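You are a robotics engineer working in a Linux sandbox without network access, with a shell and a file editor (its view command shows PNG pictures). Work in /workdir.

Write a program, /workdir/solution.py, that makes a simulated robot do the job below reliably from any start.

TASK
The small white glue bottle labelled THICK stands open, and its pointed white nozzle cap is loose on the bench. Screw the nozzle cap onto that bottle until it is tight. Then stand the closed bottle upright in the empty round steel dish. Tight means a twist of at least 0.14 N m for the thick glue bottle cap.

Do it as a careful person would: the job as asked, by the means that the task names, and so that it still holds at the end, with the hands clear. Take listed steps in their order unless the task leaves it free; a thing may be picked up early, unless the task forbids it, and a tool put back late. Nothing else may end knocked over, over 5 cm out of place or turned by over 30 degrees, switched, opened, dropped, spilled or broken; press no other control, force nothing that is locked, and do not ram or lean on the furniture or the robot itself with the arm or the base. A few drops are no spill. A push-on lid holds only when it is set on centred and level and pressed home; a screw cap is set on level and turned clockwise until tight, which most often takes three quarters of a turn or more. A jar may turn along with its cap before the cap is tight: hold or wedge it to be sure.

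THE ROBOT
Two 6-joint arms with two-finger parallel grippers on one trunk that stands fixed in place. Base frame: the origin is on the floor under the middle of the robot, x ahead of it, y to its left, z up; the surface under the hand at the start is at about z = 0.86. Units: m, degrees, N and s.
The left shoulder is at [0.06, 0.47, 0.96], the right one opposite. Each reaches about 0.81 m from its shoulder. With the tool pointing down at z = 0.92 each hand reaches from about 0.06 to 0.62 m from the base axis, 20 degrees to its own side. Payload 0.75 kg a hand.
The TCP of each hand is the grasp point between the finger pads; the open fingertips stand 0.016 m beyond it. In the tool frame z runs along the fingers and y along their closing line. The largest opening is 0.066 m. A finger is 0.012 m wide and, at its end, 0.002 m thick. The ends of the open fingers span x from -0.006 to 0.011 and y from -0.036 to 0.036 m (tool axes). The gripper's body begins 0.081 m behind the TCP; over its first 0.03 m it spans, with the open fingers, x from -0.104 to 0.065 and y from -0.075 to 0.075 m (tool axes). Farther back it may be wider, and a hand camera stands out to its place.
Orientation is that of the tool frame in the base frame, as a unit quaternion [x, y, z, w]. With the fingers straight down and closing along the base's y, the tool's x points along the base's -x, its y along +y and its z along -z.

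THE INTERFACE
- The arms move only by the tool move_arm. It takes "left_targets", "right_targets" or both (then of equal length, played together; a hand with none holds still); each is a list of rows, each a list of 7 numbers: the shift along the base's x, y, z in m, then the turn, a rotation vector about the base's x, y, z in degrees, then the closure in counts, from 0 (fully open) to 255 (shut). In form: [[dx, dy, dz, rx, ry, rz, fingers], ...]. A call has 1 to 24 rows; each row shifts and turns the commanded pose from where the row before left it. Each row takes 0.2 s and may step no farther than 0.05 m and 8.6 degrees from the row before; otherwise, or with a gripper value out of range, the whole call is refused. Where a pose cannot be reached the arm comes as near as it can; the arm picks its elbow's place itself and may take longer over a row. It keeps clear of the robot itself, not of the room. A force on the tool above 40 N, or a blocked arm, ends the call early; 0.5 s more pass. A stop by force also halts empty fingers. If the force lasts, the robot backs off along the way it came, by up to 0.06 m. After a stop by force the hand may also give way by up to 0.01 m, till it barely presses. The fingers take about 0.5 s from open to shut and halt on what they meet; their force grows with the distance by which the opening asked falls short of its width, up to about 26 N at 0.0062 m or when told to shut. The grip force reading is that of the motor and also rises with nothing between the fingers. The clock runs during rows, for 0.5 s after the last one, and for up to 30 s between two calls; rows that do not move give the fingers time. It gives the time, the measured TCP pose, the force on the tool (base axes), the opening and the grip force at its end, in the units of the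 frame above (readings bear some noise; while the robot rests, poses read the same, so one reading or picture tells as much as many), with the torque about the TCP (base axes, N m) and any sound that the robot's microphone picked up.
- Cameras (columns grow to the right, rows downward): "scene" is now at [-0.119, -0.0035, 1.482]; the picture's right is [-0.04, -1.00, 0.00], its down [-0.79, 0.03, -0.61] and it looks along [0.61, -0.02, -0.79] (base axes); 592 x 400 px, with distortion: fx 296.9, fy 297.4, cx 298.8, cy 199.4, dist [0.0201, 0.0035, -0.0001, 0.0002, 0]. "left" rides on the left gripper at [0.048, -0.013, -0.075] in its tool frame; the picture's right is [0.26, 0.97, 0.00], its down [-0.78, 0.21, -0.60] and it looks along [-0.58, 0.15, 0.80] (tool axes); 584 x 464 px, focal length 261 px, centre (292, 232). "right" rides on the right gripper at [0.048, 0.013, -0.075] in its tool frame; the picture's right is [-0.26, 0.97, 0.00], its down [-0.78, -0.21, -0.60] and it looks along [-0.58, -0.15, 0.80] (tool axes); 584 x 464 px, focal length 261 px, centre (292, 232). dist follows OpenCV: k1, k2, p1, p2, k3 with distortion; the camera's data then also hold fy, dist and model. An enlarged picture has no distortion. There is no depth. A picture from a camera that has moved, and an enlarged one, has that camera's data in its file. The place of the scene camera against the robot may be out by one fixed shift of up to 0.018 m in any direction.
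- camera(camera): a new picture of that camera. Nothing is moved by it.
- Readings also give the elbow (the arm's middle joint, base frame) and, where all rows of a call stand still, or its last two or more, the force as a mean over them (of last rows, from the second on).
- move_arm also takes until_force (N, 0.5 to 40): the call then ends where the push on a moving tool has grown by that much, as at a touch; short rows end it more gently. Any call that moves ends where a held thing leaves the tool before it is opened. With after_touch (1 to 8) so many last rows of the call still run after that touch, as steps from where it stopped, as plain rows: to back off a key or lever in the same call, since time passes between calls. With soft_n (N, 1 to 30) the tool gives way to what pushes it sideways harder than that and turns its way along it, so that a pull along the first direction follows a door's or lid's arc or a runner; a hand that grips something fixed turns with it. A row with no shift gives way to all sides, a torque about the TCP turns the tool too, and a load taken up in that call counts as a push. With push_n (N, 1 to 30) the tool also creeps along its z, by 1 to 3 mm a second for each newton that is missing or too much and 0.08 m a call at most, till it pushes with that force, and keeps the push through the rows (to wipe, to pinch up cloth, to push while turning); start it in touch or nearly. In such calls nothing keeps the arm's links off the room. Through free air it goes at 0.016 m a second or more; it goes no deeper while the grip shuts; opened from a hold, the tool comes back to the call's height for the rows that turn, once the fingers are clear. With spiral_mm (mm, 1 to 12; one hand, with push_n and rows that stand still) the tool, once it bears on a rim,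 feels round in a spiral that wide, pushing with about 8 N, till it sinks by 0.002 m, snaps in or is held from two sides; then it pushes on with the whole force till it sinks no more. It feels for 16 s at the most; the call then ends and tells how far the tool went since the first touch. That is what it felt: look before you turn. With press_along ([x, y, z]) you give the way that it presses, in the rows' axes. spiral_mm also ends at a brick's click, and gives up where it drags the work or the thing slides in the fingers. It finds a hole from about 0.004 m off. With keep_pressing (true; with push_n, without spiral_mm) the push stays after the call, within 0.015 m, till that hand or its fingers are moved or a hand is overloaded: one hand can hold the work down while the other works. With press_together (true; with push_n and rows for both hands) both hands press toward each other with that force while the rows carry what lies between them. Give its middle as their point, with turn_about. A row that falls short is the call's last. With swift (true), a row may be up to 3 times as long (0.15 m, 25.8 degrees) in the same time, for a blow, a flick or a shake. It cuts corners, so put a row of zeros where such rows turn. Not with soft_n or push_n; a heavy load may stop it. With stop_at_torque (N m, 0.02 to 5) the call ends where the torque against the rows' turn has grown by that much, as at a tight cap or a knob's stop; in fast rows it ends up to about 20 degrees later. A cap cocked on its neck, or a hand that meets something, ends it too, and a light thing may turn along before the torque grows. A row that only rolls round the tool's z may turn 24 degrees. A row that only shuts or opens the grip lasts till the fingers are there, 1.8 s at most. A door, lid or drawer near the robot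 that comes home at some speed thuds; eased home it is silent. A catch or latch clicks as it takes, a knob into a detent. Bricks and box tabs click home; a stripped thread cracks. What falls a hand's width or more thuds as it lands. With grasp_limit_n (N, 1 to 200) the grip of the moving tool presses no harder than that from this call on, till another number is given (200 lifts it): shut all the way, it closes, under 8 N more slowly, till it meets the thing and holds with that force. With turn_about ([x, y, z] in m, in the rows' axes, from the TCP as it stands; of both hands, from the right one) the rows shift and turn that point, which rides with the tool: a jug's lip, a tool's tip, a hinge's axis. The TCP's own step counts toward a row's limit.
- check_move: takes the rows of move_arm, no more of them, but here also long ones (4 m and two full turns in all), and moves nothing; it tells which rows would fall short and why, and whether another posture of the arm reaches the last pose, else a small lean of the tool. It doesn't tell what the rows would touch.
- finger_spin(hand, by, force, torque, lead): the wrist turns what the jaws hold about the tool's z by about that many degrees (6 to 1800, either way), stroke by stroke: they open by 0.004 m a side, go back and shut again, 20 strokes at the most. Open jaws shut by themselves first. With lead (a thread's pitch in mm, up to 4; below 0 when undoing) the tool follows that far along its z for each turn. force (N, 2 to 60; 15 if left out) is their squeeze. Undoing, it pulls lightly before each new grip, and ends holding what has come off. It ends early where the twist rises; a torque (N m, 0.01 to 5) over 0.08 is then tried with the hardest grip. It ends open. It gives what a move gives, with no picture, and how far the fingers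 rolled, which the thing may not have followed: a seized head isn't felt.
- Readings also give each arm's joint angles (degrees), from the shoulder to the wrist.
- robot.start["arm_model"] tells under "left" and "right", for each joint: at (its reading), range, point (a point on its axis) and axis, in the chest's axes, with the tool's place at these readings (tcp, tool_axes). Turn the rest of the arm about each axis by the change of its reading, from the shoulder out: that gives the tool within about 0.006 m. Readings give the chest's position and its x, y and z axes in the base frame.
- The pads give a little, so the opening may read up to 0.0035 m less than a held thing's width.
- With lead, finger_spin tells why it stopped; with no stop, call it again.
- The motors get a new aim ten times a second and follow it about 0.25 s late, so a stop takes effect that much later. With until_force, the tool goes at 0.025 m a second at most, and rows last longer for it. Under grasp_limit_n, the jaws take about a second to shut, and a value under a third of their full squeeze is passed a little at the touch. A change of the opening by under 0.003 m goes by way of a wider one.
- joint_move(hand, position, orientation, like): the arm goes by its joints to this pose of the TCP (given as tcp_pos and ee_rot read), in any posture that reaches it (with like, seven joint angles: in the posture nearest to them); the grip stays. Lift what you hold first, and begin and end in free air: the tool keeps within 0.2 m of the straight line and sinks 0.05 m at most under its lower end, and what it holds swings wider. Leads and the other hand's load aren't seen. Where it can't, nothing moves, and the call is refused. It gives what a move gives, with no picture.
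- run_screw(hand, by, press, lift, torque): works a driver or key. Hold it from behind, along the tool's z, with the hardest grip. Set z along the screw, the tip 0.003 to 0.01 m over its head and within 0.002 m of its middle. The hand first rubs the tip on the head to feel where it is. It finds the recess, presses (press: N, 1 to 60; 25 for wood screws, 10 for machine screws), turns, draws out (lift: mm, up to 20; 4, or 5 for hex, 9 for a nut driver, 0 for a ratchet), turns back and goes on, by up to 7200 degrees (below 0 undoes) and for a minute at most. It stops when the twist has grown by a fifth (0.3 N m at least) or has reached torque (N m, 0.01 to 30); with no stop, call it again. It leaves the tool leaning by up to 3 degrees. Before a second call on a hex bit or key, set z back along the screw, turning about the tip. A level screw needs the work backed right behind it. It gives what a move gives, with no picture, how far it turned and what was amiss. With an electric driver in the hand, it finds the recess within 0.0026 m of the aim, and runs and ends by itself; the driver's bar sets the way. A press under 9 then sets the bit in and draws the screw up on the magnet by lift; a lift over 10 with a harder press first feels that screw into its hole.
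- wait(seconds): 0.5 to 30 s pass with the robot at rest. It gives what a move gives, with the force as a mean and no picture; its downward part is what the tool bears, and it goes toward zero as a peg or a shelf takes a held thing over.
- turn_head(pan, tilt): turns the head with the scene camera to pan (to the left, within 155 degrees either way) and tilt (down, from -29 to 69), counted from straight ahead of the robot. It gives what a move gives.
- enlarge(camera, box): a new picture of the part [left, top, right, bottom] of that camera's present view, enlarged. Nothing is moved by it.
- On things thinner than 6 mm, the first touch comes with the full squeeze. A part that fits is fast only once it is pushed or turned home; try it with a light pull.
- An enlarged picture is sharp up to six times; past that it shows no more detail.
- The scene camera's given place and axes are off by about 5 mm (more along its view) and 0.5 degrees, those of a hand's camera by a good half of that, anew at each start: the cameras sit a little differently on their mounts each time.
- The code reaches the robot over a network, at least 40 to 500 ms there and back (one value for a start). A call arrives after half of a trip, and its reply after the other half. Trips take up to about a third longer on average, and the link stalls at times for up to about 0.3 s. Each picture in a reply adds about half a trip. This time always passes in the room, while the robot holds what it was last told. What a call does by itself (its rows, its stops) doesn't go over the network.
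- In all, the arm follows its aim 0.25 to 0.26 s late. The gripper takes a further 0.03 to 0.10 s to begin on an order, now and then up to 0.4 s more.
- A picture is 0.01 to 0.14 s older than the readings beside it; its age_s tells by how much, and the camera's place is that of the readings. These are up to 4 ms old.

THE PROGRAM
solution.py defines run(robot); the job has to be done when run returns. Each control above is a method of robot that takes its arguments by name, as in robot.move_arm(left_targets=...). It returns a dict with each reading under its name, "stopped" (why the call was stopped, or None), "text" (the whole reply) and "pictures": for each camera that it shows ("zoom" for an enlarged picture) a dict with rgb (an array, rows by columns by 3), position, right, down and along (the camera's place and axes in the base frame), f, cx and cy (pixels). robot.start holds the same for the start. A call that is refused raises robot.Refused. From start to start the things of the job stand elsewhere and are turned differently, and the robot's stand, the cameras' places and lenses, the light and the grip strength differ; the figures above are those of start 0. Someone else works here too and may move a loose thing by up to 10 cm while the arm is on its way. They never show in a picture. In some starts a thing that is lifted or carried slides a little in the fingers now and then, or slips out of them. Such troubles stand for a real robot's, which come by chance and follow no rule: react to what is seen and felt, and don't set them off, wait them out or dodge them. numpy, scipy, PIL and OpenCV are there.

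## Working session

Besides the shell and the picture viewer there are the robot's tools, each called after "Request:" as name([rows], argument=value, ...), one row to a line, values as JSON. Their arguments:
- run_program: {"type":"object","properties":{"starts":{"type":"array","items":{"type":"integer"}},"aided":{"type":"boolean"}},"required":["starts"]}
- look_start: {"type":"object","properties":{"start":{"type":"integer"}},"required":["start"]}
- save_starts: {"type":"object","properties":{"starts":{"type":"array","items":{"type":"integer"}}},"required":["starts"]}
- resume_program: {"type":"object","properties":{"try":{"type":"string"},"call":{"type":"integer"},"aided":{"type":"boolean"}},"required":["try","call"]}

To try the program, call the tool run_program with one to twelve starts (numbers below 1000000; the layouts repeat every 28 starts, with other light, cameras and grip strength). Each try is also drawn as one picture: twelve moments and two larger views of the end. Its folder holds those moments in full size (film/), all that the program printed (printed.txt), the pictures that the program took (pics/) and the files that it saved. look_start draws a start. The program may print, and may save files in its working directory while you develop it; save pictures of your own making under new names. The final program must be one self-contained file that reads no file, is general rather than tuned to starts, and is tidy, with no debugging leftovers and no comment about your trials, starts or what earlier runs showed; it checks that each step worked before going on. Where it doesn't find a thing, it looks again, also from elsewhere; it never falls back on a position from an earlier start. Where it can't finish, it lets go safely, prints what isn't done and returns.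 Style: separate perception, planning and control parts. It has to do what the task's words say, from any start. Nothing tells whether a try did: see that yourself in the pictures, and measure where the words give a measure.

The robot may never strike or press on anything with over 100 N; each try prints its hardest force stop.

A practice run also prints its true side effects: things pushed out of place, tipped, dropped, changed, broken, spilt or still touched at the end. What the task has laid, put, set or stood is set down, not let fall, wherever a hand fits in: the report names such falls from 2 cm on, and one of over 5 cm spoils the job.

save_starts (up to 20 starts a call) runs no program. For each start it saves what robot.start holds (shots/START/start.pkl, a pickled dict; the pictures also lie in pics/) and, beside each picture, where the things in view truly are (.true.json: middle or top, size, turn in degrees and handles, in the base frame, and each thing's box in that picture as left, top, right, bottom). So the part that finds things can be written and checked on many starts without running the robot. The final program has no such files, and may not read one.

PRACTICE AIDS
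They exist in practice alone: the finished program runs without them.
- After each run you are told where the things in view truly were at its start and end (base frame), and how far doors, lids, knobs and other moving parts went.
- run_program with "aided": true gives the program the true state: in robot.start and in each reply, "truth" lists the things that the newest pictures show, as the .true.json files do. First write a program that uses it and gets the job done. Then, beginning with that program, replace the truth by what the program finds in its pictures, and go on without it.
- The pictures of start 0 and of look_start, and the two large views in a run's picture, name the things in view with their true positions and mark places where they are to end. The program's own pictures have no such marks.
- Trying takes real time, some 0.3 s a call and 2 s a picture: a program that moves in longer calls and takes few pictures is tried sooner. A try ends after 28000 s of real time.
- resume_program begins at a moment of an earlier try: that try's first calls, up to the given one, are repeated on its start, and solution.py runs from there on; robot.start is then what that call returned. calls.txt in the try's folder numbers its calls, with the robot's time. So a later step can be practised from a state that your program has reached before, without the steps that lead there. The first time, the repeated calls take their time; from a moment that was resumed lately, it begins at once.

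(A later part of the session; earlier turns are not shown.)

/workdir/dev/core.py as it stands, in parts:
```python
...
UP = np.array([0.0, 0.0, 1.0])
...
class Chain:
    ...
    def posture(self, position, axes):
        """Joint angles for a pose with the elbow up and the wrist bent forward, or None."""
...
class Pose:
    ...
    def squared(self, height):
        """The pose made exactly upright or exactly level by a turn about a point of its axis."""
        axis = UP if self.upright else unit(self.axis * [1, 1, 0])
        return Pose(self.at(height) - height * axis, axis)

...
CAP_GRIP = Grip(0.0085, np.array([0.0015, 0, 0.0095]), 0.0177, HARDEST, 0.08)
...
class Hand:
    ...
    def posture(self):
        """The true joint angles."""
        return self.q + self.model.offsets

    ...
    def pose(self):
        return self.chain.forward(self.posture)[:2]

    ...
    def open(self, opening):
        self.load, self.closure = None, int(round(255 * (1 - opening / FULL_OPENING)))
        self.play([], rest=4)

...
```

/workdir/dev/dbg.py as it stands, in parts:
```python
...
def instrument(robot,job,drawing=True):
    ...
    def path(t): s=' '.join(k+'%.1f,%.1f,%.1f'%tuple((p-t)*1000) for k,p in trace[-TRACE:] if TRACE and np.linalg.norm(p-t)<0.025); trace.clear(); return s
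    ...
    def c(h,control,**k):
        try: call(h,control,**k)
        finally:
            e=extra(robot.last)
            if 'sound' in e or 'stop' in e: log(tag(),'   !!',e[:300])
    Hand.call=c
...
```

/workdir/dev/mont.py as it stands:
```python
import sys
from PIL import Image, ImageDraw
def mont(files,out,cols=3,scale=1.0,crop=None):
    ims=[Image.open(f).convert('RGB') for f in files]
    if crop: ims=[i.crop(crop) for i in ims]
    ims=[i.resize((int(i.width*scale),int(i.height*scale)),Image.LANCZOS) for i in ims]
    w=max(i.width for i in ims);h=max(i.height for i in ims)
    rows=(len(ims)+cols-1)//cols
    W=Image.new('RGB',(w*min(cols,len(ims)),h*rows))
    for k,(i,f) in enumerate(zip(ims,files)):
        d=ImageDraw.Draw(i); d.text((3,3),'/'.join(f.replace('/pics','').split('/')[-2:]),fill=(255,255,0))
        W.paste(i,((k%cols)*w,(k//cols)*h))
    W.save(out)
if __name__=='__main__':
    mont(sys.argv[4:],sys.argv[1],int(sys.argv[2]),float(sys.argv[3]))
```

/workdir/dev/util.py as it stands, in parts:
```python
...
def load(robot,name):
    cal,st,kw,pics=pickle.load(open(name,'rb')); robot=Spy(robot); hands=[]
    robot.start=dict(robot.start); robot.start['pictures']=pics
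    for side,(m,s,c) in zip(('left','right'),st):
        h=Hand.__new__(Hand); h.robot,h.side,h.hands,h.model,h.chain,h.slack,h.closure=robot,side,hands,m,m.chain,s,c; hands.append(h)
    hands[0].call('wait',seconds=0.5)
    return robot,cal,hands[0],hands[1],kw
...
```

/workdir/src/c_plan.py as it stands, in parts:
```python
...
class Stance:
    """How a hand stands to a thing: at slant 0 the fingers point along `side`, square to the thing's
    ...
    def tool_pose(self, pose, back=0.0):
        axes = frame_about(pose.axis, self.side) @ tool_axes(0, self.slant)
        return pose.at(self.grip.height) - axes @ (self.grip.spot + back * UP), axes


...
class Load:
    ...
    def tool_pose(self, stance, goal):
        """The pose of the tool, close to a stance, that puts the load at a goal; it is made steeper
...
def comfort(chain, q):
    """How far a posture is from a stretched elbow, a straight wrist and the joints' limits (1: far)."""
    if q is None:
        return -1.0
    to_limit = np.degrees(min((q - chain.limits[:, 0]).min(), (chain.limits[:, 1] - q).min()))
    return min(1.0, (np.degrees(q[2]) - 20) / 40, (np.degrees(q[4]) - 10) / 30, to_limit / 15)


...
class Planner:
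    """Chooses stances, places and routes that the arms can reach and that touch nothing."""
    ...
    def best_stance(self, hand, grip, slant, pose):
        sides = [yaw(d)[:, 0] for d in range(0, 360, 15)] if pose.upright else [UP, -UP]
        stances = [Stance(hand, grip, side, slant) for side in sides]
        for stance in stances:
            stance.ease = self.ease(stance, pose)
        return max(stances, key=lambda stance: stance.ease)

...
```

```bash
cd /workdir; sed -n 1,60p runs/038_start40/log.txt | cut -c1-190
```

```text
MODE cap (0.37695819003804615, np.int64(20))
[4 t8.2] travel left to [ 343.  470. 1050.] miss [-1.2 -0.4 -1. ] q [ -0. -15. 108.   0.  87.  -0.]
[6 t] fingers [-5.98  1.44  3.67] 0.99
[8 t17.1] travel right to [ 343. -470. 1050.] miss [-1.2  1.  -1.5] q [  0. -14. 108.   0.  87.   1.]
[10 t] fingers [-0.23  3.67 -0.47] 0.99
[10 t] --- survey
[13 t] _best_find dish up=True dish 0.91 [453.75 211.71] [0. 0. 1.] err [14.75 12.71 -0.25] truetilt 0
[13 t] _best_find bottle up=True bottle 0.70 [536.02   7.85] [0. 0. 1.] err [19.02 10.85 -0.25] truetilt 0
[13 t] _best_find cap up=True cap 0.82 [466.93 -70.44] [0. 0. 1.] err [16.93  9.56  0.32] truetilt 0
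[13 t] transfer right slant 45 ease 0.84 goal [ 0.46 -0.16  0.86] [0. 0. 1.]
[16 t31.4] travel right to [467.72 -10.45 969.37] miss [-0.42 -0.35 -2.37] q [ 57.  32.  72. -40.  47.  63.]
[17 t] _best_find bottle up=True None
[18 t]   fit bottle span 0.05 q 0.90 share 1.00 shift [14.85 38.68  0.69] dtilt 2.9 err [-0.72  0.14  0.46] truetilt 0
[18 t] sight mark 3 cost 16 off [-1.5  -0.4   0.12  1.5   1.4   3.  ] err [  9.36 -18.95  -1.01] truetilt 0
[20 t]   fit bottle span 0.015 q 0.88 share 1.00 shift [ 0.09  2.82 -0.08] dtilt 0.9 err [  9.28 -16.15  -1.09] truetilt 0
[20 t] sight mark 3 cost 24 off [-2.02  0.17 -0.46  1.58  0.07  1.59] err [ 15.25 -13.97  -1.11] truetilt 0
[22 t]   fit bottle span 0.015 q 0.85 share 1.00 shift [ 0.94 -0.04  0.14] dtilt 0.1 err [ 16.17 -14.    -0.97] truetilt 0
[22 t] sight mark 3 cost 26 off [-1.96  0.27 -0.64  1.44  0.27  1.79] err [ 15.7  -14.07  -1.02] truetilt 0
[26 t43.3] home_in [-0.42  0.02 -1.01]
[27 t46.8] shut right w 28.4 f 15.2
[27 t46.8] pick bottle slant 45 ease 0.84 w 28.4 foot [24.49  0.77 24.39]
[30 t54.4] travel right to [ 462.46 -160.58  924.56] miss [ 0.98 -1.38  5.06] q [ 55.  36.  74. -46.  82. 108.]
[31 t]   fit bottle span 0.008 q 0.88 share 0.86 shift [ 0.67 -1.81 -0.44] dtilt 0.8 err [ 10.56 -11.03  -0.63] truetilt 1
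[31 t] sight_load foot [24.61  0.14 24.47] axis [-0.72  0.   -0.7 ] w 28.4
[40 t65.2] lower [ 1.39  0.13 -0.21] <n0.7,0.6,-0.2 n1.2,0.4,-0.3 n1.4,0.4,-0.2 n1.4,0.1,-0.2> tilt 0.9 F [7.9, 15.3, 11.7]
[46 t79.6] travel right to [ 365.72 -470.   1050.  ] miss [0.43 0.09 4.35] q [  2. -10. 103.  -1.  88.  -1.]
[46 t79.6] --- survey
[49 t] _best_find dish up=True dish 0.85 [479.79 240.42] [0. 0. 1.] err [40.79 41.42 -0.25] truetilt 0
[49 t] _best_find bottle up=True bottle 0.75 [ 498.82 -122.23] [0. 0. 1.] err [43.82 26.77 -0.25] truetilt 0
[49 t] _best_find cap up=True cap 0.79 [492.5  -50.83] [0. 0. 1.] err [42.5  29.17  0.32] truetilt 0
[49 t] transfer right slant 75 ease 1.00 goal [ 0.49 -0.2   0.86] [0. 0. 1.]
[51 t88.3] travel right to [ 482.52 -138.53  994.49] miss [ 0.09 -1.76  2.06] q [ 39.  26.  67.   1.  72. -10.]
[52 t] _best_find bottle up=True bottle 0.75 [ 498.68 -122.68] [0. 0. 1.] err [43.68 26.32 -0.25] truetilt 0
[53 t]   fit bottle span 0.015 q 0.05 share 1.00 shift [-5.86 -8.8   5.79] dtilt 3.6 err [37.48 17.44  5.56] truetilt 0
[54 t]   fit bottle span 0.05 q 0.35 share 0.88 shift [-33.91 -35.53  12.62] dtilt 1.6 err [10.11 -8.51 12.37] truetilt 0
FAILURE the right camera does not show the bottle where it should be @ fit:801 < sight:809 < pick:1318 < shift:1551 < stand_up:1558 < bring_to_right_hand:1564 < close_bottle:1577 < run:1648
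[54 t] sight FAIL the right camera does not show the bottle where it should be
[54 t] pick FAIL the right camera does not show the bottle where it should be
[57 t98.3] travel right to [ 365.72 -470.   1050.  ] miss [-2.4  -0.62  1.62] q [  2. -11. 104.  -2.  87.  -2.]
[57 t98.3] --- survey
[60 t] _best_find dish up=True dish 0.85 [479.79 240.42] [0. 0. 1.] err [40.79 41.42 -0.25] truetilt 0
[60 t] _best_find bottle up=True bottle 0.75 [ 498.82 -122.23] [0. 0. 1.] err [43.82 26.77 -0.25] truetilt 0
[60 t] _best_find cap up=True cap 0.79 [492.5  -50.83] [0. 0. 1.] err [42.5  29.17  0.32] truetilt 0
[60 t] transfer right slant 75 ease 1.00 goal [ 0.49 -0.2   0.86] [0. 0. 1.]
[62 t107.1] travel right to [ 482.52 -138.53  994.49] miss [1.99 1.06 2.7 ] q [ 39.  26.  67.   1.  72. -11.]
[63 t] _best_find bottle up=True bottle 0.75 [ 498.68 -122.68] [0. 0. 1.] err [43.68 26.32 -0.25] truetilt 0
[64 t]   fit bottle span 0.015 q 0.03 share 1.00 shift [ -2.32   0.15 -14.84] dtilt 0.3 err [ 41.45  26.88 -15.09] truetilt 0
[65 t]   fit bottle span 0.05 q 0.80 share 0.69 shift [-34.36 -36.94  -0.07] dtilt 0.4 err [  9.41 -10.1   -0.32] truetilt 0
[65 t] sight mark 11 cost 27 off [-1.94  0.24 -0.5   1.15  0.1   2.1 ] err [ 10.11 -11.02  -0.9 ] truetilt 0
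[67 t]   fit bottle span 0.015 q 0.95 share 1.00 shift [0.88 0.61 1.04] dtilt 0.3 err [ 10.94 -10.45   0.14] truetilt 0
[67 t] sight mark 11 cost 36 off [-1.94  0.01  0.03  0.97 -0.25  2.26] err [ 10.19 -11.82  -1.15] truetilt 0
[69 t]   fit bottle span 0.015 q 0.95 share 1.00 shift [0.25 0.2  0.46] dtilt 0.2 err [ 10.41 -11.64  -0.69] truetilt 0
[69 t] sight mark 11 cost 38 off [-1.95 -0.03  0.14  0.95 -0.37  2.29] err [ 10.4  -11.84  -1.12] truetilt 0
[72 t117.8] home_in [-0.39 -0.32  0.36]
[73 t121.3] shut right w 29.8 f 16.2
[73 t121.3] pick bottle slant 75 ease 1.00 w 29.8 foot [12.11  0.11 33.65]
[76 t125.3] travel right to [ 488.   -198.62  925.66] miss [-1.04  1.23  4.35] q [35. 22. 86. -2. 56.  1.]
[77 t]   fit bottle span 0.008 q 0.99 share 0.96 shift [ 0.08 -0.1   0.55] dtilt 0.0 err [  8.82 -11.84  -0.37] truetilt 0
[77 t] sight_load foot [11.8  -0.04 33.33] axis [-0.27 -0.   -0.96] w 29.8
[87 t137.5] lower [ 1.12  0.94 -0.78] <n0.8,0.7,-0.7 n1.0,0.9,-0.8 n1.1,1.0,-0.8 n1.1,0.9,-0.8> tilt 1.0 F [9.5, 6.6, 15.3]
```

```bash
cd /workdir; grep -v "fit \|home_in\|sight mark" runs/038_start19/log.txt | sed -n 5,26p | cut -c1-190; grep -h "_best_find bottle" runs/038_start19/log.txt | grep -v None | cut -c1-170; echo; grep -B12 -A3 "FAILURE the left arm was stopped" runs/038_start18/log.txt | cut -c1-220; grep "!!" runs/038_start18/log.txt | cut -c1-200
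```

```text
[9 t] fingers [-0.39  0.45 -1.05] 1.00
[9 t] --- survey
[12 t] _best_find dish up=True dish 0.89 [438.96 242.26] [0. 0. 1.] err [11.96 -1.74 -0.25] truetilt 0
[12 t] _best_find bottle up=True bottle 0.70 [434.2   93.83] [0. 0. 1.] err [14.2  -4.17 -0.25] truetilt 0
[12 t] _best_find cap up=True cap 0.84 [413.47 -87.4 ] [0. 0. 1.] err [13.47 -7.4   0.32] truetilt 0
[12 t] transfer right slant 45 ease 0.88 goal [ 0.35 -0.14  0.86] [0. 0. 1.]
[16 t37.0] travel right to [372.97  58.48 969.37] miss [ 0.03 -0.18  1.03] q [ 67.  31.  74. -38.  43.  58.]
[17 t] _best_find bottle up=True None
[31 t59.7] shut right w 29.1 f 15.7
[31 t59.7] pick bottle slant 45 ease 0.88 w 29.1 foot [27.64 -0.76 26.9 ]
DROP open foot [378.87 -35.4  920.98]
FAILURE the bottle slipped out of the right hand @ call:1170 < play:1182 < put:1344 < shift:1552 < stand_up:1558 < bring_to_right_hand:1564 < close_bottle:1577 < run:1648
[38 t82.9] travel right to [ 288.74 -470.2  1050.  ] miss [1.1  0.84 3.91] q [  1. -24. 115.  -1.  89.  -0.]
[38 t82.9] --- survey
[41 t] _best_find dish up=True dish 0.91 [432.96 239.96] [0. 0. 1.] err [ 5.96 -4.04 -0.25] truetilt 0
[41 t] _best_find bottle up=True None
[41 t] _best_find bottle up=False None
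[41 t] _best_find cap up=True cap 0.84 [406.43 -87.12] [0. 0. 1.] err [ 6.43 -7.12  0.32] truetilt 0
[42 t110.6] travel right to [ 320.37 -141.44 1030.  ] miss [ 0.96 -1.76 -0.67] q [52. 12. 80. -1. 88. 23.]
[43 t] _best_find bottle up=True None
[43 t] _best_find bottle up=False None
[44 t119.0] travel right to [ 288.74 -470.2  1050.  ] miss [-0.53  2.83  1.78] q [  1. -24. 116.  -1.  89.   0.]
[12 t] _best_find bottle up=True bottle 0.70 [434.2   93.83] [0. 0. 1.] err [14.2  -4.17 -0.25] truetilt 0
[331 t] _best_find bottle up=False bottle 0.51 [579.96 703.29] [ 0.5  -0.87  0.  ] err [474.34 733.03 706.45] truetilt 180

[325 t]   fit bottle span 0.015 q 0.27 share 1.00 shift [10.31  4.39  8.89] dtilt 3.5 err [-24.19 -23.83 -17.71] truetilt 119
[325 t]   fit bottle span 0.015 q 0.28 share 1.00 shift [ 0.46  3.45 -9.27] dtilt 4.7 err [-28.85 -26.19 -27.16] truetilt 119
[325 t]   fit bottle span 0.015 q 0.27 share 1.00 shift [18.81 13.01  1.9 ] dtilt 4.0 err [-15.16 -15.24 -29.03] truetilt 119
[325 t]   fit bottle span 0.015 q 0.30 share 1.00 shift [-3.4   3.68 -6.86] dtilt 2.3 err [-29.23 -26.05 -23.33] truetilt 119
[326 t]   fit bottle span 0.05 q 0.68 share 0.89 shift [28.61 28.26 26.11] dtilt 5.1 err [-4.78 -0.55  3.72] truetilt 119
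[326 t]   fit bottle span 0.05 q 0.76 share 0.90 shift [40.52 31.95 28.88] dtilt 7.0 err [6.49 2.57 5.04] truetilt 119
[326 t] sight mark None cost 30 off [ 0.2  -0.08  0.16 -1.79 -0.19  1.57] err [6.49 2.57 5.04] truetilt 119
[328 t]   fit bottle span 0.015 q 0.90 share 1.00 shift [-2.12  0.17 -0.75] dtilt 2.9 err [4.52 2.4  4.72] truetilt 119
[328 t] sight mark None cost 30 off [ 0.2  -0.08  0.16 -1.79 -0.19  1.57] err [4.52 2.4  4.72] truetilt 119
[334 t629.5] home_in [0.19 0.09 0.66]
[335 t632.8] shut left w 30.1 f 13.5
[335 t632.8] pick bottle slant -45 ease 0.91 w 30.1 foot [ 15.91   0.34 -26.92]
FAILURE the left arm was stopped: stopped in row 7 (left hand): the force on the tool passed its limit at 40 N (the readings are from after the stop); the commanded pose is now the measured one @ call:1172 < play:1182 < 
[339 t643.9]    !! stops so far: 1, the hardest at 40 N | stopped in row 7 (left hand): the force on the tool passed its limit at 40 N (the readings are from after the stop); the commanded pose is now the measured one
[339 t643.9] travel FAIL the left arm was stopped: stopped in row 7 (left hand): the force on the tool passed its limit at 40 N (the readings are from after the stop); the commanded pose is now the measured one
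FAILURE there is no place to set the bottle down @ put_aside:1601 < clear:1618 < recover:1632 < run:1656
--
[352 t664.9]    !! stops so far: 1, the hardest at 40 N
[353 t666.1]    !! stops so far: 1, the hardest at 40 N
[354 t667.3]    !! stops so far: 1, the hardest at 40 N
[355 t668.5]    !! stops so far: 1, the hardest at 40 N
[356 t669.7]    !! stops so far: 1, the hardest at 40 N
[357 t670.9]    !! stops so far: 1, the hardest at 40 N
[358 t672.1]    !! stops so far: 1, the hardest at 40 N
[359 t673.2]    !! stops so far: 1, the hardest at 40 N
[360 t674.4]    !! stops so far: 1, the hardest at 40 N
[361 t675.6]    !! stops so far: 1, the hardest at 40 N
[362 t676.8]    !! stops so far: 1, the hardest at 40 N
[363 t678.0]    !! stops so far: 1, the hardest at 40 N
FAILURE the left arm was stopped: stopped in row 2 (left hand): the force on the tool passed its limit at 40 N (the readings are from after the stop); the commanded pose is now the measured one @ call:1172 < play:1182 < 
[364 t679.2]    !! stops so far: 2, the hardest at 40 N | stopped in row 2 (left hand): the force on the tool passed its limit at 40 N (the readings are from after the stop); the commanded pose is now the measured one
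[364 t679.2] nudge FAIL the left arm was stopped: stopped in row 2 (left hand): the force on the tool passed its limit at 40 N (the readings are from after the stop); the commanded pose is now the measured one
[364 t679.2] lower FAIL the left arm was stopped: stopped in row 2 (left hand): the force on the tool passed its limit at 40 N (the readings are from after the stop); the commanded pose is now the measured one
[339 t643.9]    !! stops so far: 1, the hardest at 40 N | stopped in row 7 (left hand): the force on the tool passed its limit at 40 N (the readings are from after the stop); the commanded pose is now
[340 t650.5]    !! stops so far: 1, the hardest at 40 N
[341 t651.7]    !! stops so far: 1, the hardest at 40 N
[342 t652.9]    !! stops so far: 1, the hardest at 40 N
[343 t654.1]    !! stops so far: 1, the hardest at 40 N
[344 t655.3]    !! stops so far: 1, the hardest at 40 N
[345 t656.5]    !! stops so far: 1, the hardest at 40 N
[346 t657.6]    !! stops so far: 1, the hardest at 40 N
[347 t659.0]    !! stops so far: 1, the hardest at 40 N
[348 t660.2]    !! stops so far: 1, the hardest at 40 N
[349 t661.4]    !! stops so far: 1, the hardest at 40 N
[350 t662.5]    !! stops so far: 1, the hardest at 40 N
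[351 t663.7]    !! stops so far: 1, the hardest at 40 N
[352 t664.9]    !! stops so far: 1, the hardest at 40 N
[353 t666.1]    !! stops so far: 1, the hardest at 40 N
[354 t667.3]    !! stops so far: 1, the hardest at 40 N
[355 t668.5]    !! stops so far: 1, the hardest at 40 N
[356 t669.7]    !! stops so far: 1, the hardest at 40 N
[357 t670.9]    !! stops so far: 1, the hardest at 40 N
[358 t672.1]    !! stops so far: 1, the hardest at 40 N
[359 t673.2]    !! stops so far: 1, the hardest at 40 N
[360 t674.4]    !! stops so far: 1, the hardest at 40 N
[361 t675.6]    !! stops so far: 1, the hardest at 40 N
[362 t676.8]    !! stops so far: 1, the hardest at 40 N
[363 t678.0]    !! stops so far: 1, the hardest at 40 N
[364 t679.2]    !! stops so far: 2, the hardest at 40 N | stopped in row 2 (left hand): the force on the tool passed its limit at 40 N (the readings are from after the stop); the commanded pose is now
[365 t681.4]    !! heard: thud | stops so far: 2, the hardest at 40 N
[366 t684.2]    !! stops so far: 2, the hardest at 40 N
[367 t686.5]    !! stops so far: 2, the hardest at 40 N
[368 t691.3]    !! stops so far: 2, the hardest at 40 N
[369 t692.5]    !! stops so far: 2, the hardest at 40 N
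[373 t710.7]    !! stops so far: 2, the hardest at 40 N
[374 t716.4]    !! stops so far: 2, the hardest at 40 N
[375 t717.7]    !! stops so far: 2, the hardest at 40 N
[376 t718.9]    !! stops so far: 2, the hardest at 40 N
[379 t723.6]    !! stops so far: 2, the hardest at 40 N
[381 t725.8]    !! stops so far: 2, the hardest at 40 N
[383 t728.0]    !! stops so far: 2, the hardest at 40 N
[384 t729.2]    !! stops so far: 2, the hardest at 40 N
[385 t730.4]    !! stops so far: 2, the hardest at 40 N
[386 t731.6]    !! stops so far: 2, the hardest at 40 N
[387 t732.8]    !! stops so far: 2, the hardest at 40 N
[388 t733.9]    !! stops so far: 2, the hardest at 40 N
[389 t735.1]    !! stops so far: 2, the hardest at 40 N
[390 t736.3]    !! stops so far: 2, the hardest at 40 N
[391 t737.5]    !! stops so far: 2, the hardest at 40 N
[392 t738.7]    !! stops so far: 2, the hardest at 40 N
[393 t739.9]    !! stops so far: 2, the hardest at 40 N
[394 t743.3]    !! stops so far: 2, the hardest at 40 N
[395 t745.1]    !! heard: thud | stops so far: 2, the hardest at 40 N
[396 t746.1]    !! stops so far: 2, the hardest at 40 N | stopped in row 1 (left hand): the held thing left the tool; the commanded pose is now the measured one
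[397 t747.9]    !! stops so far: 2, the hardest at 40 N
[398 t750.3]    !! stops so far: 2, the hardest at 40 N
[399 t756.0]    !! stops so far: 2, the hardest at 40 N
[400 t757.4]    !! stops so far: 2, the hardest at 40 N
[404 t775.9]    !! stops so far: 2, the hardest at 40 N
[405 t781.7]    !! stops so far: 2, the hardest at 40 N
[406 t783.1]    !! stops so far: 2, the hardest at 40 N
[407 t784.2]    !! stops so far: 2, the hardest at 40 N
[410 t788.9]    !! stops so far: 2, the hardest at 40 N
[412 t791.1]    !! stops so far: 2, the hardest at 40 N
[414 t793.5]    !! stops so far: 2, the hardest at 40 N
[415 t794.6]    !! stops so far: 2, the hardest at 40 N
[416 t795.9]    !! stops so far: 2, the hardest at 40 N
[417 t797.1]    !! stops so far: 2, the hardest at 40 N
[418 t800.5]    !! stops so far: 2, the hardest at 40 N
[419 t802.3]    !! stops so far: 2, the hardest at 40 N
[420 t807.9]    !! stops so far: 2, the hardest at 40 N
[421 t808.9]    !! stops so far: 2, the hardest at 40 N
[422 t810.1]    !! stops so far: 2, the hardest at 40 N
[424 t812.1]    !! stops so far: 2, the hardest at 40 N
[425 t813.4]    !! stops so far: 2, the hardest at 40 N
[426 t814.6]    !! stops so far: 2, the hardest at 40 N
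[427 t815.8]    !! stops so far: 2, the hardest at 40 N
[428 t816.9]    !! stops so far: 2, the hardest at 40 N
[429 t818.1]    !! stops so far: 2, the hardest at 40 N
[430 t819.3]    !! stops so far: 2, the hardest at 40 N
[431 t820.5]    !! stops so far: 2, the hardest at 40 N
[432 t822.2]    !! stops so far: 2, the hardest at 40 N
[433 t824.4]    !! stops so far: 2, the hardest at 40 N
[434 t827.3]    !! stops so far: 2, the hardest at 40 N
[435 t828.4]    !! stops so far: 2, the hardest at 40 N
[436 t829.9]    !! stops so far: 2, the hardest at 40 N
[437 t834.5]    !! stops so far: 2, the hardest at 40 N
[441 t838.3]    !! stops so far: 2, the hardest at 40 N
[442 t844.0]    !! stops so far: 2, the hardest at 40 N
[443 t845.4]    !! stops so far: 2, the hardest at 40 N
[446 t848.1]    !! stops so far: 2, the hardest at 40 N
[448 t850.5]    !! stops so far: 2, the hardest at 40 N
[450 t852.7]    !! stops so far: 2, the hardest at 40 N
[451 t853.9]    !! stops so far: 2, the hardest at 40 N
[452 t855.1]    !! stops so far: 2, the hardest at 40 N
[453 t856.3]    !! stops so far: 2, the hardest at 40 N
[454 t858.9]    !! stops so far: 2, the hardest at 40 N
[455 t860.4]    !! stops so far: 2, the hardest at 40 N
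[456 t866.0]    !! stops so far: 2, the hardest at 40 N
[457 t870.2]    !! stops so far: 2, the hardest at 40 N
[458 t871.4]    !! stops so far: 2, the hardest at 40 N
[460 t873.7]    !! stops so far: 2, the hardest at 40 N
[461 t878.7]    !! stops so far: 2, the hardest at 40 N
[463 t881.1]    !! stops so far: 2, the hardest at 40 N
[465 t883.3]    !! stops so far: 2, the hardest at 40 N
[467 t885.5]    !! stops so far: 2, the hardest at 40 N
[469 t887.2]    !! stops so far: 2, the hardest at 40 N
[470 t888.4]    !! stops so far: 2, the hardest at 40 N
[471 t889.6]    !! stops so far: 2, the hardest at 40 N
[472 t892.3]    !! stops so far: 2, the hardest at 40 N
[473 t894.9]    !! stops so far: 2, the hardest at 40 N
[474 t895.8]    !! stops so far: 2, the hardest at 40 N
[475 t896.8]    !! stops so far: 2, the hardest at 40 N
[476 t897.9]    !! stops so far: 2, the hardest at 40 N
[477 t898.9]    !! stops so far: 2, the hardest at 40 N
[478 t899.9]    !! stops so far: 2, the hardest at 40 N
[479 t900.8]    !! stops so far: 2, the hardest at 40 N
[480 t901.8]    !! stops so far: 2, the hardest at 40 N
[481 t902.8]    !! stops so far: 2, the hardest at 40 N
[482 t903.8]    !! stops so far: 2, the hardest at 40 N
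[483 t904.8]    !! stops so far: 2, the hardest at 40 N
[484 t905.7]    !! stops so far: 2, the hardest at 40 N
[485 t906.7]    !! stops so far: 2, the hardest at 40 N
[487 t908.6]    !! stops so far: 2, the hardest at 40 N
[488 t909.8]    !! stops so far: 2, the hardest at 40 N
[490 t912.9]    !! stops so far: 2, the hardest at 40 N
[492 t914.3]    !! stops so far: 2, the hardest at 40 N
[493 t915.3]    !! stops so far: 2, the hardest at 40 N
[494 t916.4]    !! stops so far: 2, the hardest at 40 N
[495 t917.4]    !! stops so far: 2, the hardest at 40 N
[496 t918.3]    !! stops so far: 2, the hardest at 40 N
[497 t919.5]    !! stops so far: 2, the hardest at 40 N
[498 t920.5]    !! stops so far: 2, the hardest at 40 N
[499 t921.5]    !! stops so far: 2, the hardest at 40 N
[500 t922.5]    !! stops so far: 2, the hardest at 40 N
[501 t923.5]    !! stops so far: 2, the hardest at 40 N
[502 t924.5]    !! stops so far: 2, the hardest at 40 N
[503 t925.5]    !! stops so far: 2, the hardest at 40 N
[504 t926.5]    !! stops so far: 2, the hardest at 40 N
[505 t927.6]    !! stops so far: 2, the hardest at 40 N
[507 t930.6]    !! stops so far: 2, the hardest at 40 N
[509 t932.6]    !! stops so far: 2, the hardest at 40 N
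[510 t933.8]    !! stops so far: 2, the hardest at 40 N
[511 t935.0]    !! stops so far: 2, the hardest at 40 N
[512 t936.2]    !! stops so far: 2, the hardest at 40 N
[513 t937.3]    !! stops so far: 2, the hardest at 40 N
[514 t938.5]    !! stops so far: 2, the hardest at 40 N
[515 t939.7]    !! stops so far: 2, the hardest at 40 N
[517 t942.9]    !! stops so far: 2, the hardest at 40 N
[519 t945.1]    !! stops so far: 2, the hardest at 40 N
[520 t948.1]    !! stops so far: 2, the hardest at 40 N
[521 t949.5]    !! stops so far: 2, the hardest at 40 N
[522 t954.4]    !! stops so far: 2, the hardest at 40 N
[523 t960.9]    !! stops so far: 2, the hardest at 40 N
[524 t962.3]    !! stops so far: 2, the hardest at 40 N
[525 t963.5]    !! stops so far: 2, the hardest at 40 N
[527 t965.5]    !! stops so far: 2, the hardest at 40 N
[528 t966.7]    !! stops so far: 2, the hardest at 40 N
[529 t967.9]    !! stops so far: 2, the hardest at 40 N
[530 t969.1]    !! stops so far: 2, the hardest at 40 N
[531 t970.3]    !! stops so far: 2, the hardest at 40 N
[532 t971.4]    !! stops so far: 2, the hardest at 40 N
[533 t972.6]    !! stops so far: 2, the hardest at 40 N
[534 t973.8]    !! stops so far: 2, the hardest at 40 N
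[535 t975.0]    !! stops so far: 2, the hardest at 40 N
[536 t976.2]    !! stops so far: 2, the hardest at 40 N
[537 t977.4]    !! stops so far: 2, the hardest at 40 N
[538 t980.0]    !! stops so far: 2, the hardest at 40 N
[539 t982.4]    !! stops so far: 2, the hardest at 40 N
[540 t983.8]    !! stops so far: 2, the hardest at 40 N
[541 t989.4]    !! stops so far: 2, the hardest at 40 N
[542 t994.8]    !! stops so far: 2, the hardest at 40 N
[546 t998.8]    !! stops so far: 2, the hardest at 40 N
[547 t1004.4]    !! stops so far: 2, the hardest at 40 N
[550 t1007.5]    !! stops so far: 2, the hardest at 40 N
[552 t1009.9]    !! stops so far: 2, the hardest at 40 N
[554 t1012.6]    !! stops so far: 2, the hardest at 40 N
[555 t1013.7]    !! stops so far: 2, the hardest at 40 N
[556 t1014.9]    !! stops so far: 2, the hardest at 40 N
[557 t1016.1]    !! stops so far: 2, the hardest at 40 N
[558 t1019.5]    !! stops so far: 2, the hardest at 40 N
[559 t1020.9]    !! stops so far: 2, the hardest at 40 N
[560 t1023.5]    !! stops so far: 2, the hardest at 40 N
[564 t1026.8]    !! stops so far: 2, the hardest at 40 N
[565 t1028.2]    !! stops so far: 2, the hardest at 40 N
[566 t1029.6]    !! stops so far: 2, the hardest at 40 N
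[567 t1030.8]    !! stops so far: 2, the hardest at 40 N
[568 t1032.0]    !! stops so far: 2, the hardest at 40 N
[569 t1033.2]    !! stops so far: 2, the hardest at 40 N
[570 t1034.4]    !! stops so far: 2, the hardest at 40 N
[571 t1035.6]    !! stops so far: 2, the hardest at 40 N
[572 t1036.8]    !! stops so far: 2, the hardest at 40 N
[573 t1039.4]    !! stops so far: 2, the hardest at 40 N
[574 t1042.2]    !! stops so far: 2, the hardest at 40 N
[575 t1043.8]    !! stops so far: 2, the hardest at 40 N
[576 t1047.8]    !! stops so far: 2, the hardest at 40 N
```

View /workdir/runs/038_start19/film.png

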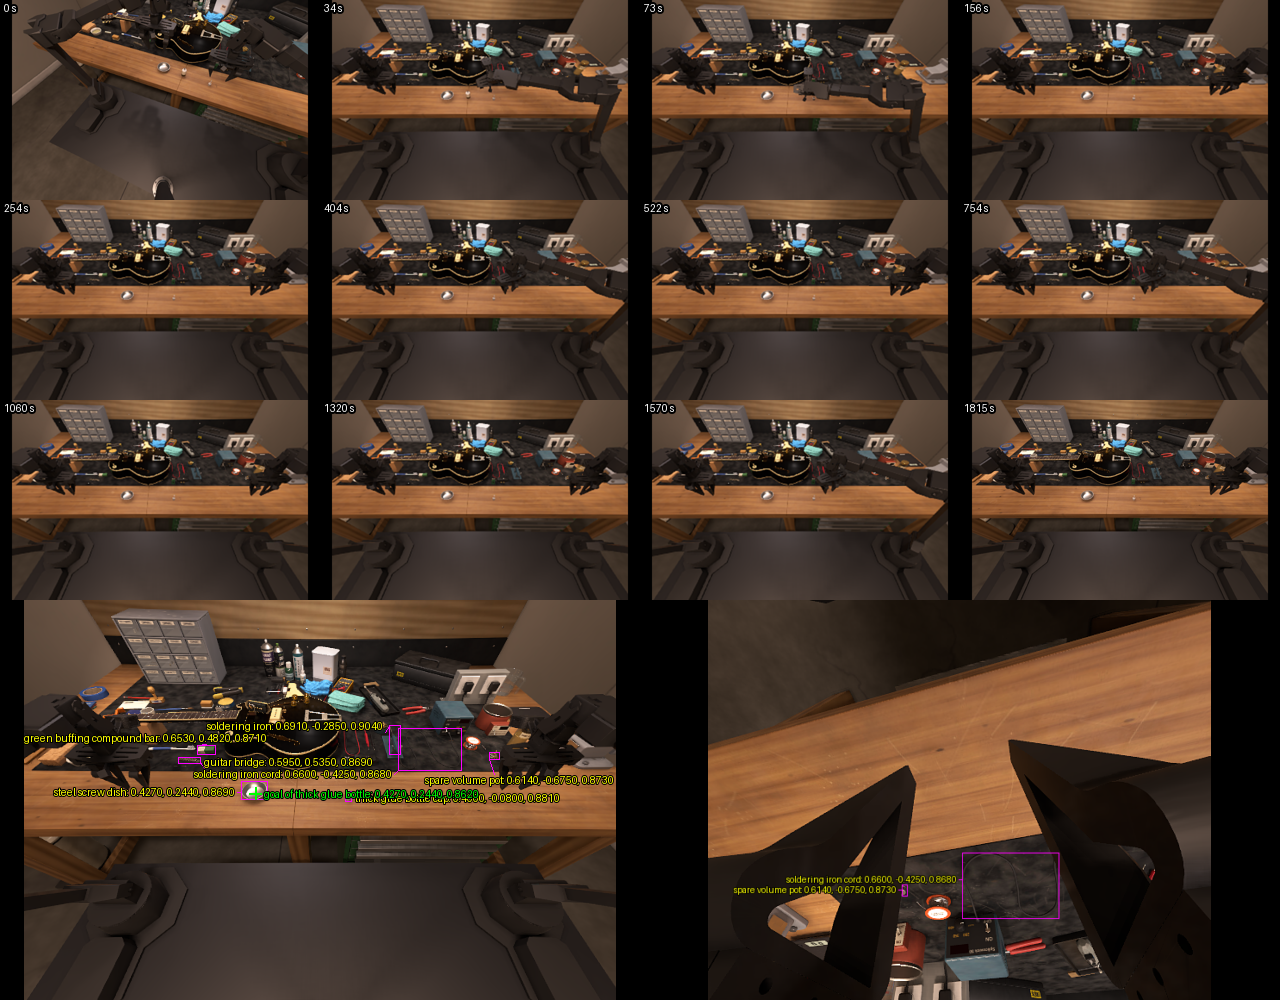

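```bash
cd /workdir; sed -i "s/if 'sound' in e or 'stop' in e:/if 'heard' in e or 'stopped' in e:/" dev/dbg.py; grep -v "!!\|fit \|home_in\|sight mark" runs/038_start18/log.txt | awk '/DROP closed/{f=1} f' | sed -n 1,42p | cut -c1-175; python3 dev/mont.py pics/m.png 2 0.7 runs/038_start18/v*_328_* $(ls runs/038_start18/v*_32[56]_* | head -1)
```

```text
DROP closed_dish foot [483.01  76.02 950.57]
FAILURE the closed bottle slipped out of the left hand @ call:1170 < play:1182 < put_in_dish:1375 < deliver:1609 < run:1650
[307 t541.0] travel left to [ 333.35  470.   1050.  ] miss [-0.84 -0.21  4.83] q [ -0. -16. 108.   2.  88.  -2.]
[307 t541.0] --- survey
[310 t] _best_find dish up=True dish 0.85 [491.32  76.9 ] [0. 0. 1.] err [ 4.32  3.9  -0.25] truetilt 0
[310 t] _best_find bottle up=True None
[310 t] _best_find bottle up=False None
[310 t] _best_find cap up=True None
[310 t] _best_find cap up=False cap 0.54 [ 710.28 -288.52] [0.98 0.05 0.2 ] err [ 150.46 -365.19   -3.88] truetilt 119
[311 t572.4] travel right to [ 364.62 -136.18 1030.  ] miss [ 3.38  1.09 -1.48] q [47. 19. 69.  2. 94. 23.]
[312 t] _best_find bottle up=True None
[312 t] _best_find bottle up=False None
[313 t581.4] travel right to [ 333.35 -470.   1050.  ] miss [-2.61 -0.03  1.25] q [ -1. -17. 109.   2.  90.  -2.]
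[314 t586.5] travel left to [ 364.62  136.18 1030.  ] miss [ 4.41  1.3  -0.3 ] q [47. 19. 70.  2. 92. 22.]
[315 t] _best_find bottle up=True None
[315 t] _best_find bottle up=False bottle 0.52 [498.8   57.78] [ 0.96 -0.15 -0.23] err [-41.   -16.51 -15.92] truetilt 119
[316 t594.3] travel left to [ 333.35  470.   1050.  ] miss [-0.3  -1.72 -0.24] q [  0. -16. 109.   2.  87.  -1.]
[316 t594.3] transfer left slant -45 ease 0.91 goal [ 0.43 -0.06  0.88] [-0. -1.  0.]
[320 t606.1] travel left to [422.24  69.91 953.45] miss [ 0.12  1.8  -1.16] q [ 59.  21.  93. -48.  46.  79.]
[321 t] _best_find bottle up=False None
[335 t632.8] shut left w 30.1 f 13.5
[335 t632.8] pick bottle slant -45 ease 0.91 w 30.1 foot [ 15.91   0.34 -26.92]
FAILURE the left arm was stopped: stopped in row 7 (left hand): the force on the tool passed its limit at 40 N (the readings are from after the stop); the commanded pose is no
[339 t643.9] travel FAIL the left arm was stopped: stopped in row 7 (left hand): the force on the tool passed its limit at 40 N (the readings are from after the stop); the com
FAILURE there is no place to set the bottle down @ put_aside:1601 < clear:1618 < recover:1632 < run:1656
FAILURE the left arm was stopped: stopped in row 2 (left hand): the force on the tool passed its limit at 40 N (the readings are from after the stop); the commanded pose is no
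[364 t679.2] nudge FAIL the left arm was stopped: stopped in row 2 (left hand): the force on the tool passed its limit at 40 N (the readings are from after the stop); the comm
[364 t679.2] lower FAIL the left arm was stopped: stopped in row 2 (left hand): the force on the tool passed its limit at 40 N (the readings are from after the stop); the comm
[369 t692.5] travel left to [ 333.35  470.   1050.  ] miss [-1.    0.39 -0.5 ] q [  0. -16. 109.   1.  87.  -1.]
[369 t692.5] --- survey
[372 t] _best_find dish up=True dish 0.91 [490.39  77.01] [0. 0. 1.] err [ 3.39  3.01 -0.25] truetilt 0
[372 t] _best_find bottle up=True None
[372 t] _best_find bottle up=False closed bottle 0.70 [375.43  10.97] [-0.78  0.63  0.  ] err [1.87 4.9  0.45] truetilt 91
[372 t] transfer left slant 140 ease 0.42 goal [ 0.39 -0.08  0.86] [0. 0. 1.]
[376 t718.9] travel left to [335.19  43.56 957.69] miss [-2.65  0.82 -0.1 ] q [ 63.  11. 105. -30.  31.  46.]
[377 t] _best_find closed bottle up=False closed bottle 0.53 [374.54  10.71] [-0.81  0.59  0.  ] err [1.49 5.31 0.45] truetilt 91
[394 t743.3] shut left w 30.0 f 14.0
[394 t743.3] pick bottle slant 140 ease 0.42 w 30.0 foot [-20.51   1.34  25.59]
FAILURE the closed bottle slipped out of the left hand @ call:1170 < play:1182 < follow:1199 < travel:1292 < carry:1330 < put:1344 < shift:1552 < stand_up:1558 < bring_to_righ
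[396 t746.1] travel FAIL the closed bottle slipped out of the left hand
[400 t757.4] travel left to [ 333.35  470.   1050.  ] miss [-0.41 -0.61  4.46] q [ -0. -16. 108.   2.  88.  -1.]
[400 t757.4] --- survey
```

View /workdir/pics/m.png

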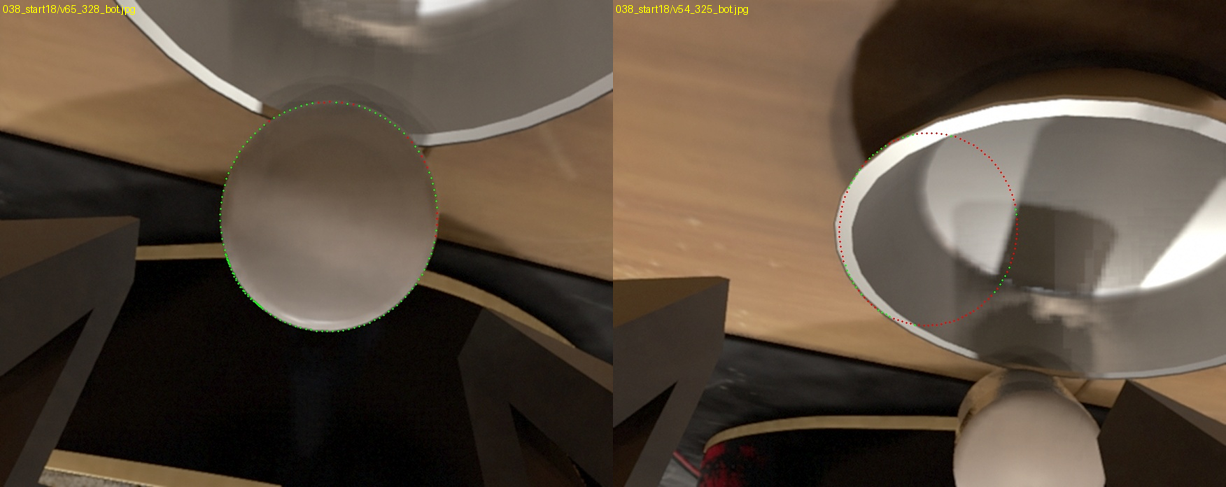

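```bash
cd /workdir; cat > dev/t15.py <<'E'
import sys,pickle,glob; sys.path.insert(0,'/workdir/dev')
from util import *
f=sorted(glob.glob('runs/038_start2/state_*.pkl'),key=lambda f:int(f.split('_')[-1][:-4]))[-1]
job=pickle.load(open(f,'rb')); w=job.world; th=w.things['cap']
print({k:(t.pose.foot,t.pose.axis) for k,t in w.things.items()},w.strip)
print([(h.side[0],s,round(float(job.planner.best_stance(h,CAP_GRIP,s,th.pose.squared(0.0085)).ease),2)) for h in job.hands for s in Planner.LYING_SLANTS+Planner.ERECTING_SLANTS])
h=job.right
for s in (0,180,25,155):
  for side in (UP,-UP):
    st=Stance(h,CAP_GRIP,side,s)
    for back in (0,0.08):
        p,A=st.tool_pose(th.pose.squared(0.0085),back); q=h.chain.posture(p,A)
        if A[2,2]<0: print(s,back,None if q is None else np.degrees(q).round(),round(comfort(h.chain,q),2))
E
python3 dev/t15.py; grep "_best_find cap" runs/038_start2/log.txt | tail -1; grep -v "!!\|fit \|home_in\|sight mark" runs/038_start18/log.txt | grep -A3 "slant 140 ease 0.42 w" | cut -c1-100; grep -B8 "394 t743.3. shut" runs/038_start18/log.txt | cut -c1-170
```

```text
{'dish': (array([ 0.4 , -0.03,  0.86]), array([0., 0., 1.])), 'bottle': (array([ 0.41, -0.24,  0.86]), array([0., 0., 1.])), 'cap': (array([ 0.42, -0.1 ,  0.87]), array([0.99, 0.1 , 0.  ]))} [np.float64(0.25701716661409807), np.float64(0.5359883119240069)]
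[('l', 0, -1.0), ('l', 180, -1.0), ('l', -25, -1.0), ('l', 205, -1.0), ('l', 25, -1.0), ('l', 155, -1.0), ('l', -45, -1.0), ('l', 225, -1.0), ('l', 45, -1.0), ('l', 40, -1.0), ('l', 50, -1.0), ('l', 135, -1.0), ('l', 130, -1.0), ('l', 140, -1.0), ('r', 0, 0.14), ('r', 180, 0.16), ('r', -25, 0.11), ('r', 205, 0.12), ('r', 25, -1.0), ('r', 155, -1.0), ('r', -45, -0.04), ('r', 225, -0.05), ('r', 45, -1.0), ('r', 40, -1.0), ('r', 50, -1.0), ('r', 135, -1.0), ('r', 130, -1.0), ('r', 140, -1.0)]
0 0 [45. 39. 66.  0. 75. 39.] 1.0
0 0.08 [45. 36. 56.  0. 88. 39.] 0.9
180 0 [  45.   38.   67.    0.   75. -141.] 1.0
180 0.08 [  45.   35.   57.    0.   88. -141.] 0.92
25 0 [ 40.  64.  22.  15. 115.  38.] 0.04
25 0.08 None -1.0
155 0 [  40.   62.   25.   15.  113. -143.] 0.13
155 0.08 None -1.0
[137 t] _best_find cap up=False cap 0.78 [434.26 -97.57] [0.99 0.1  0.  ] err [ 2.54  0.09 -0.12] truetilt 90
[394 t743.3] pick bottle slant 140 ease 0.42 w 30.0 foot [-20.51   1.34  25.59]
FAILURE the closed bottle slipped out of the left hand @ call:1170 < play:1182 < follow:1199 < trave
[396 t746.1] travel FAIL the closed bottle slipped out of the left hand
[400 t757.4] travel left to [ 333.35  470.   1050.  ] miss [-0.41 -0.61  4.46] q [ -0. -16. 108.   2
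--
[418 t800.5] pick bottle slant 140 ease 0.42 w 29.5 foot [-22.94   0.51  24.78]
[422 t810.1] travel left to [393.   -76.49 923.59] miss [ 0.93 -0.11 -1.48] q [ 50.  39.  71.  49.  
[423 t] sight_load foot [-24.2    0.9   23.72] axis [ 0.77 -0.02 -0.64] w 28.8
[432 t822.2] lower [ 0.43 -1.18 -1.73] <n0.3,-0.9,-1.2 n0.3,-1.1,-1.3 n0.4,-1.3,-1.3 n0.4,-1.2,-1.7>
[388 t733.9]    !! stops so far: 2, the hardest at 40 N
[389 t735.1]    !! stops so far: 2, the hardest at 40 N
[390 t736.3]    !! stops so far: 2, the hardest at 40 N
[391 t737.5]    !! stops so far: 2, the hardest at 40 N
[392 t738.7]    !! stops so far: 2, the hardest at 40 N
[393 t739.9]    !! stops so far: 2, the hardest at 40 N
[393 t739.9] home_in [-0.09 -0.05 -0.54]
[394 t743.3]    !! stops so far: 2, the hardest at 40 N
[394 t743.3] shut left w 30.0 f 14.0
```

```bash
cd /workdir; grep -v "so far: . the\|fit \|home_in\|sight mark\|_best_find" runs/038_start39/log.txt | awk '/_stroke/{f=1} f' | sed -n 2,24p | cut -c1-165
```

```text
[166 t178.9] shut right w 16.7 f 27.9
[167 t] _grip_cap_anew free:  | q6 91 cap at [3.43 0.06 9.73] axis [-0.01 -0.02 -1.  ] yaw cap -135.0 bot 60.0
[170 t188.6] travel left to [ 239.1  470.  1050. ] miss [-0.4 -1.9  1.8] q [  2. -35. 123.  -1.  92.   2.]
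DROP closed_l foot [307.26  27.25 902.49]
FAILURE the closed bottle slipped out of the right hand @ call:1170 < play:1182 < put:1344 < put_aside:1600 < close_bottle:1591 < run:1648
[177 t207.8] travel right to [ 239.1 -470.  1050. ] miss [-2.91  1.76  4.59] q [ -0. -35. 122.   0.  93.   0.]
[177 t207.8] --- survey
[180 t] transfer right slant 130 ease 0.93 goal [0.27 0.12 0.86] [0. 0. 1.]
[183 t243.4] travel right to [330.68 -88.33 945.36] miss [1.28 1.24 0.77] q [  38.   13.  110.   63.   49. -102.]
[197 t265.2] shut right w 30.0 f 16.7
[197 t265.2] pick bottle slant 130 ease 0.93 w 30.0 foot [-18.59  -0.79  28.8 ]
FAILURE the closed bottle slipped out of the right hand @ call:1170 < play:1182 < follow:1199 < travel:1292 < carry:1330 < put_in_dish:1375 < deliver:1609 < run:1650
[198 t267.9]    !! heard: thud | stopped in row 6 (right hand): the held thing left the tool; the commanded pose is now the measured one
[198 t267.9] travel FAIL the closed bottle slipped out of the right hand
[201 t276.5] travel right to [ 239.1 -470.  1050. ] miss [0.   0.89 3.4 ] q [  0. -35. 122.  -0.  92.   1.]
[201 t276.5] --- survey
[204 t] transfer right slant 135 ease 0.97 goal [0.27 0.12 0.86] [0. 0. 1.]
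[207 t309.1] travel right to [333.18 -60.27 951.82] miss [ 0.92  2.28 -0.58] q [ 42.  17. 101.  53.  51. -91.]
[219 t327.9] shut right w 29.5 f 16.5
[219 t327.9] pick bottle slant 135 ease 0.97 w 29.5 foot [-20.5   -1.02  26.14]
[223 t338.3] travel right to [265.53 121.2  945.77] miss [1.3  0.88 2.51] q [  81.   39.   65.  -44.   53. -109.]
[224 t] sight_load foot [-20.87   0.09  26.05] axis [ 0.72 -0.01 -0.7 ] w 29.5
[236 t349.9] lower [0.26 1.46 0.02] <n-0.6,0.3,0.5 n-0.2,0.7,0.5 n0.1,1.6,0.0 n0.3,1.5,0.0> tilt 0.7 F [1.0, 14.0, 7.5]
```

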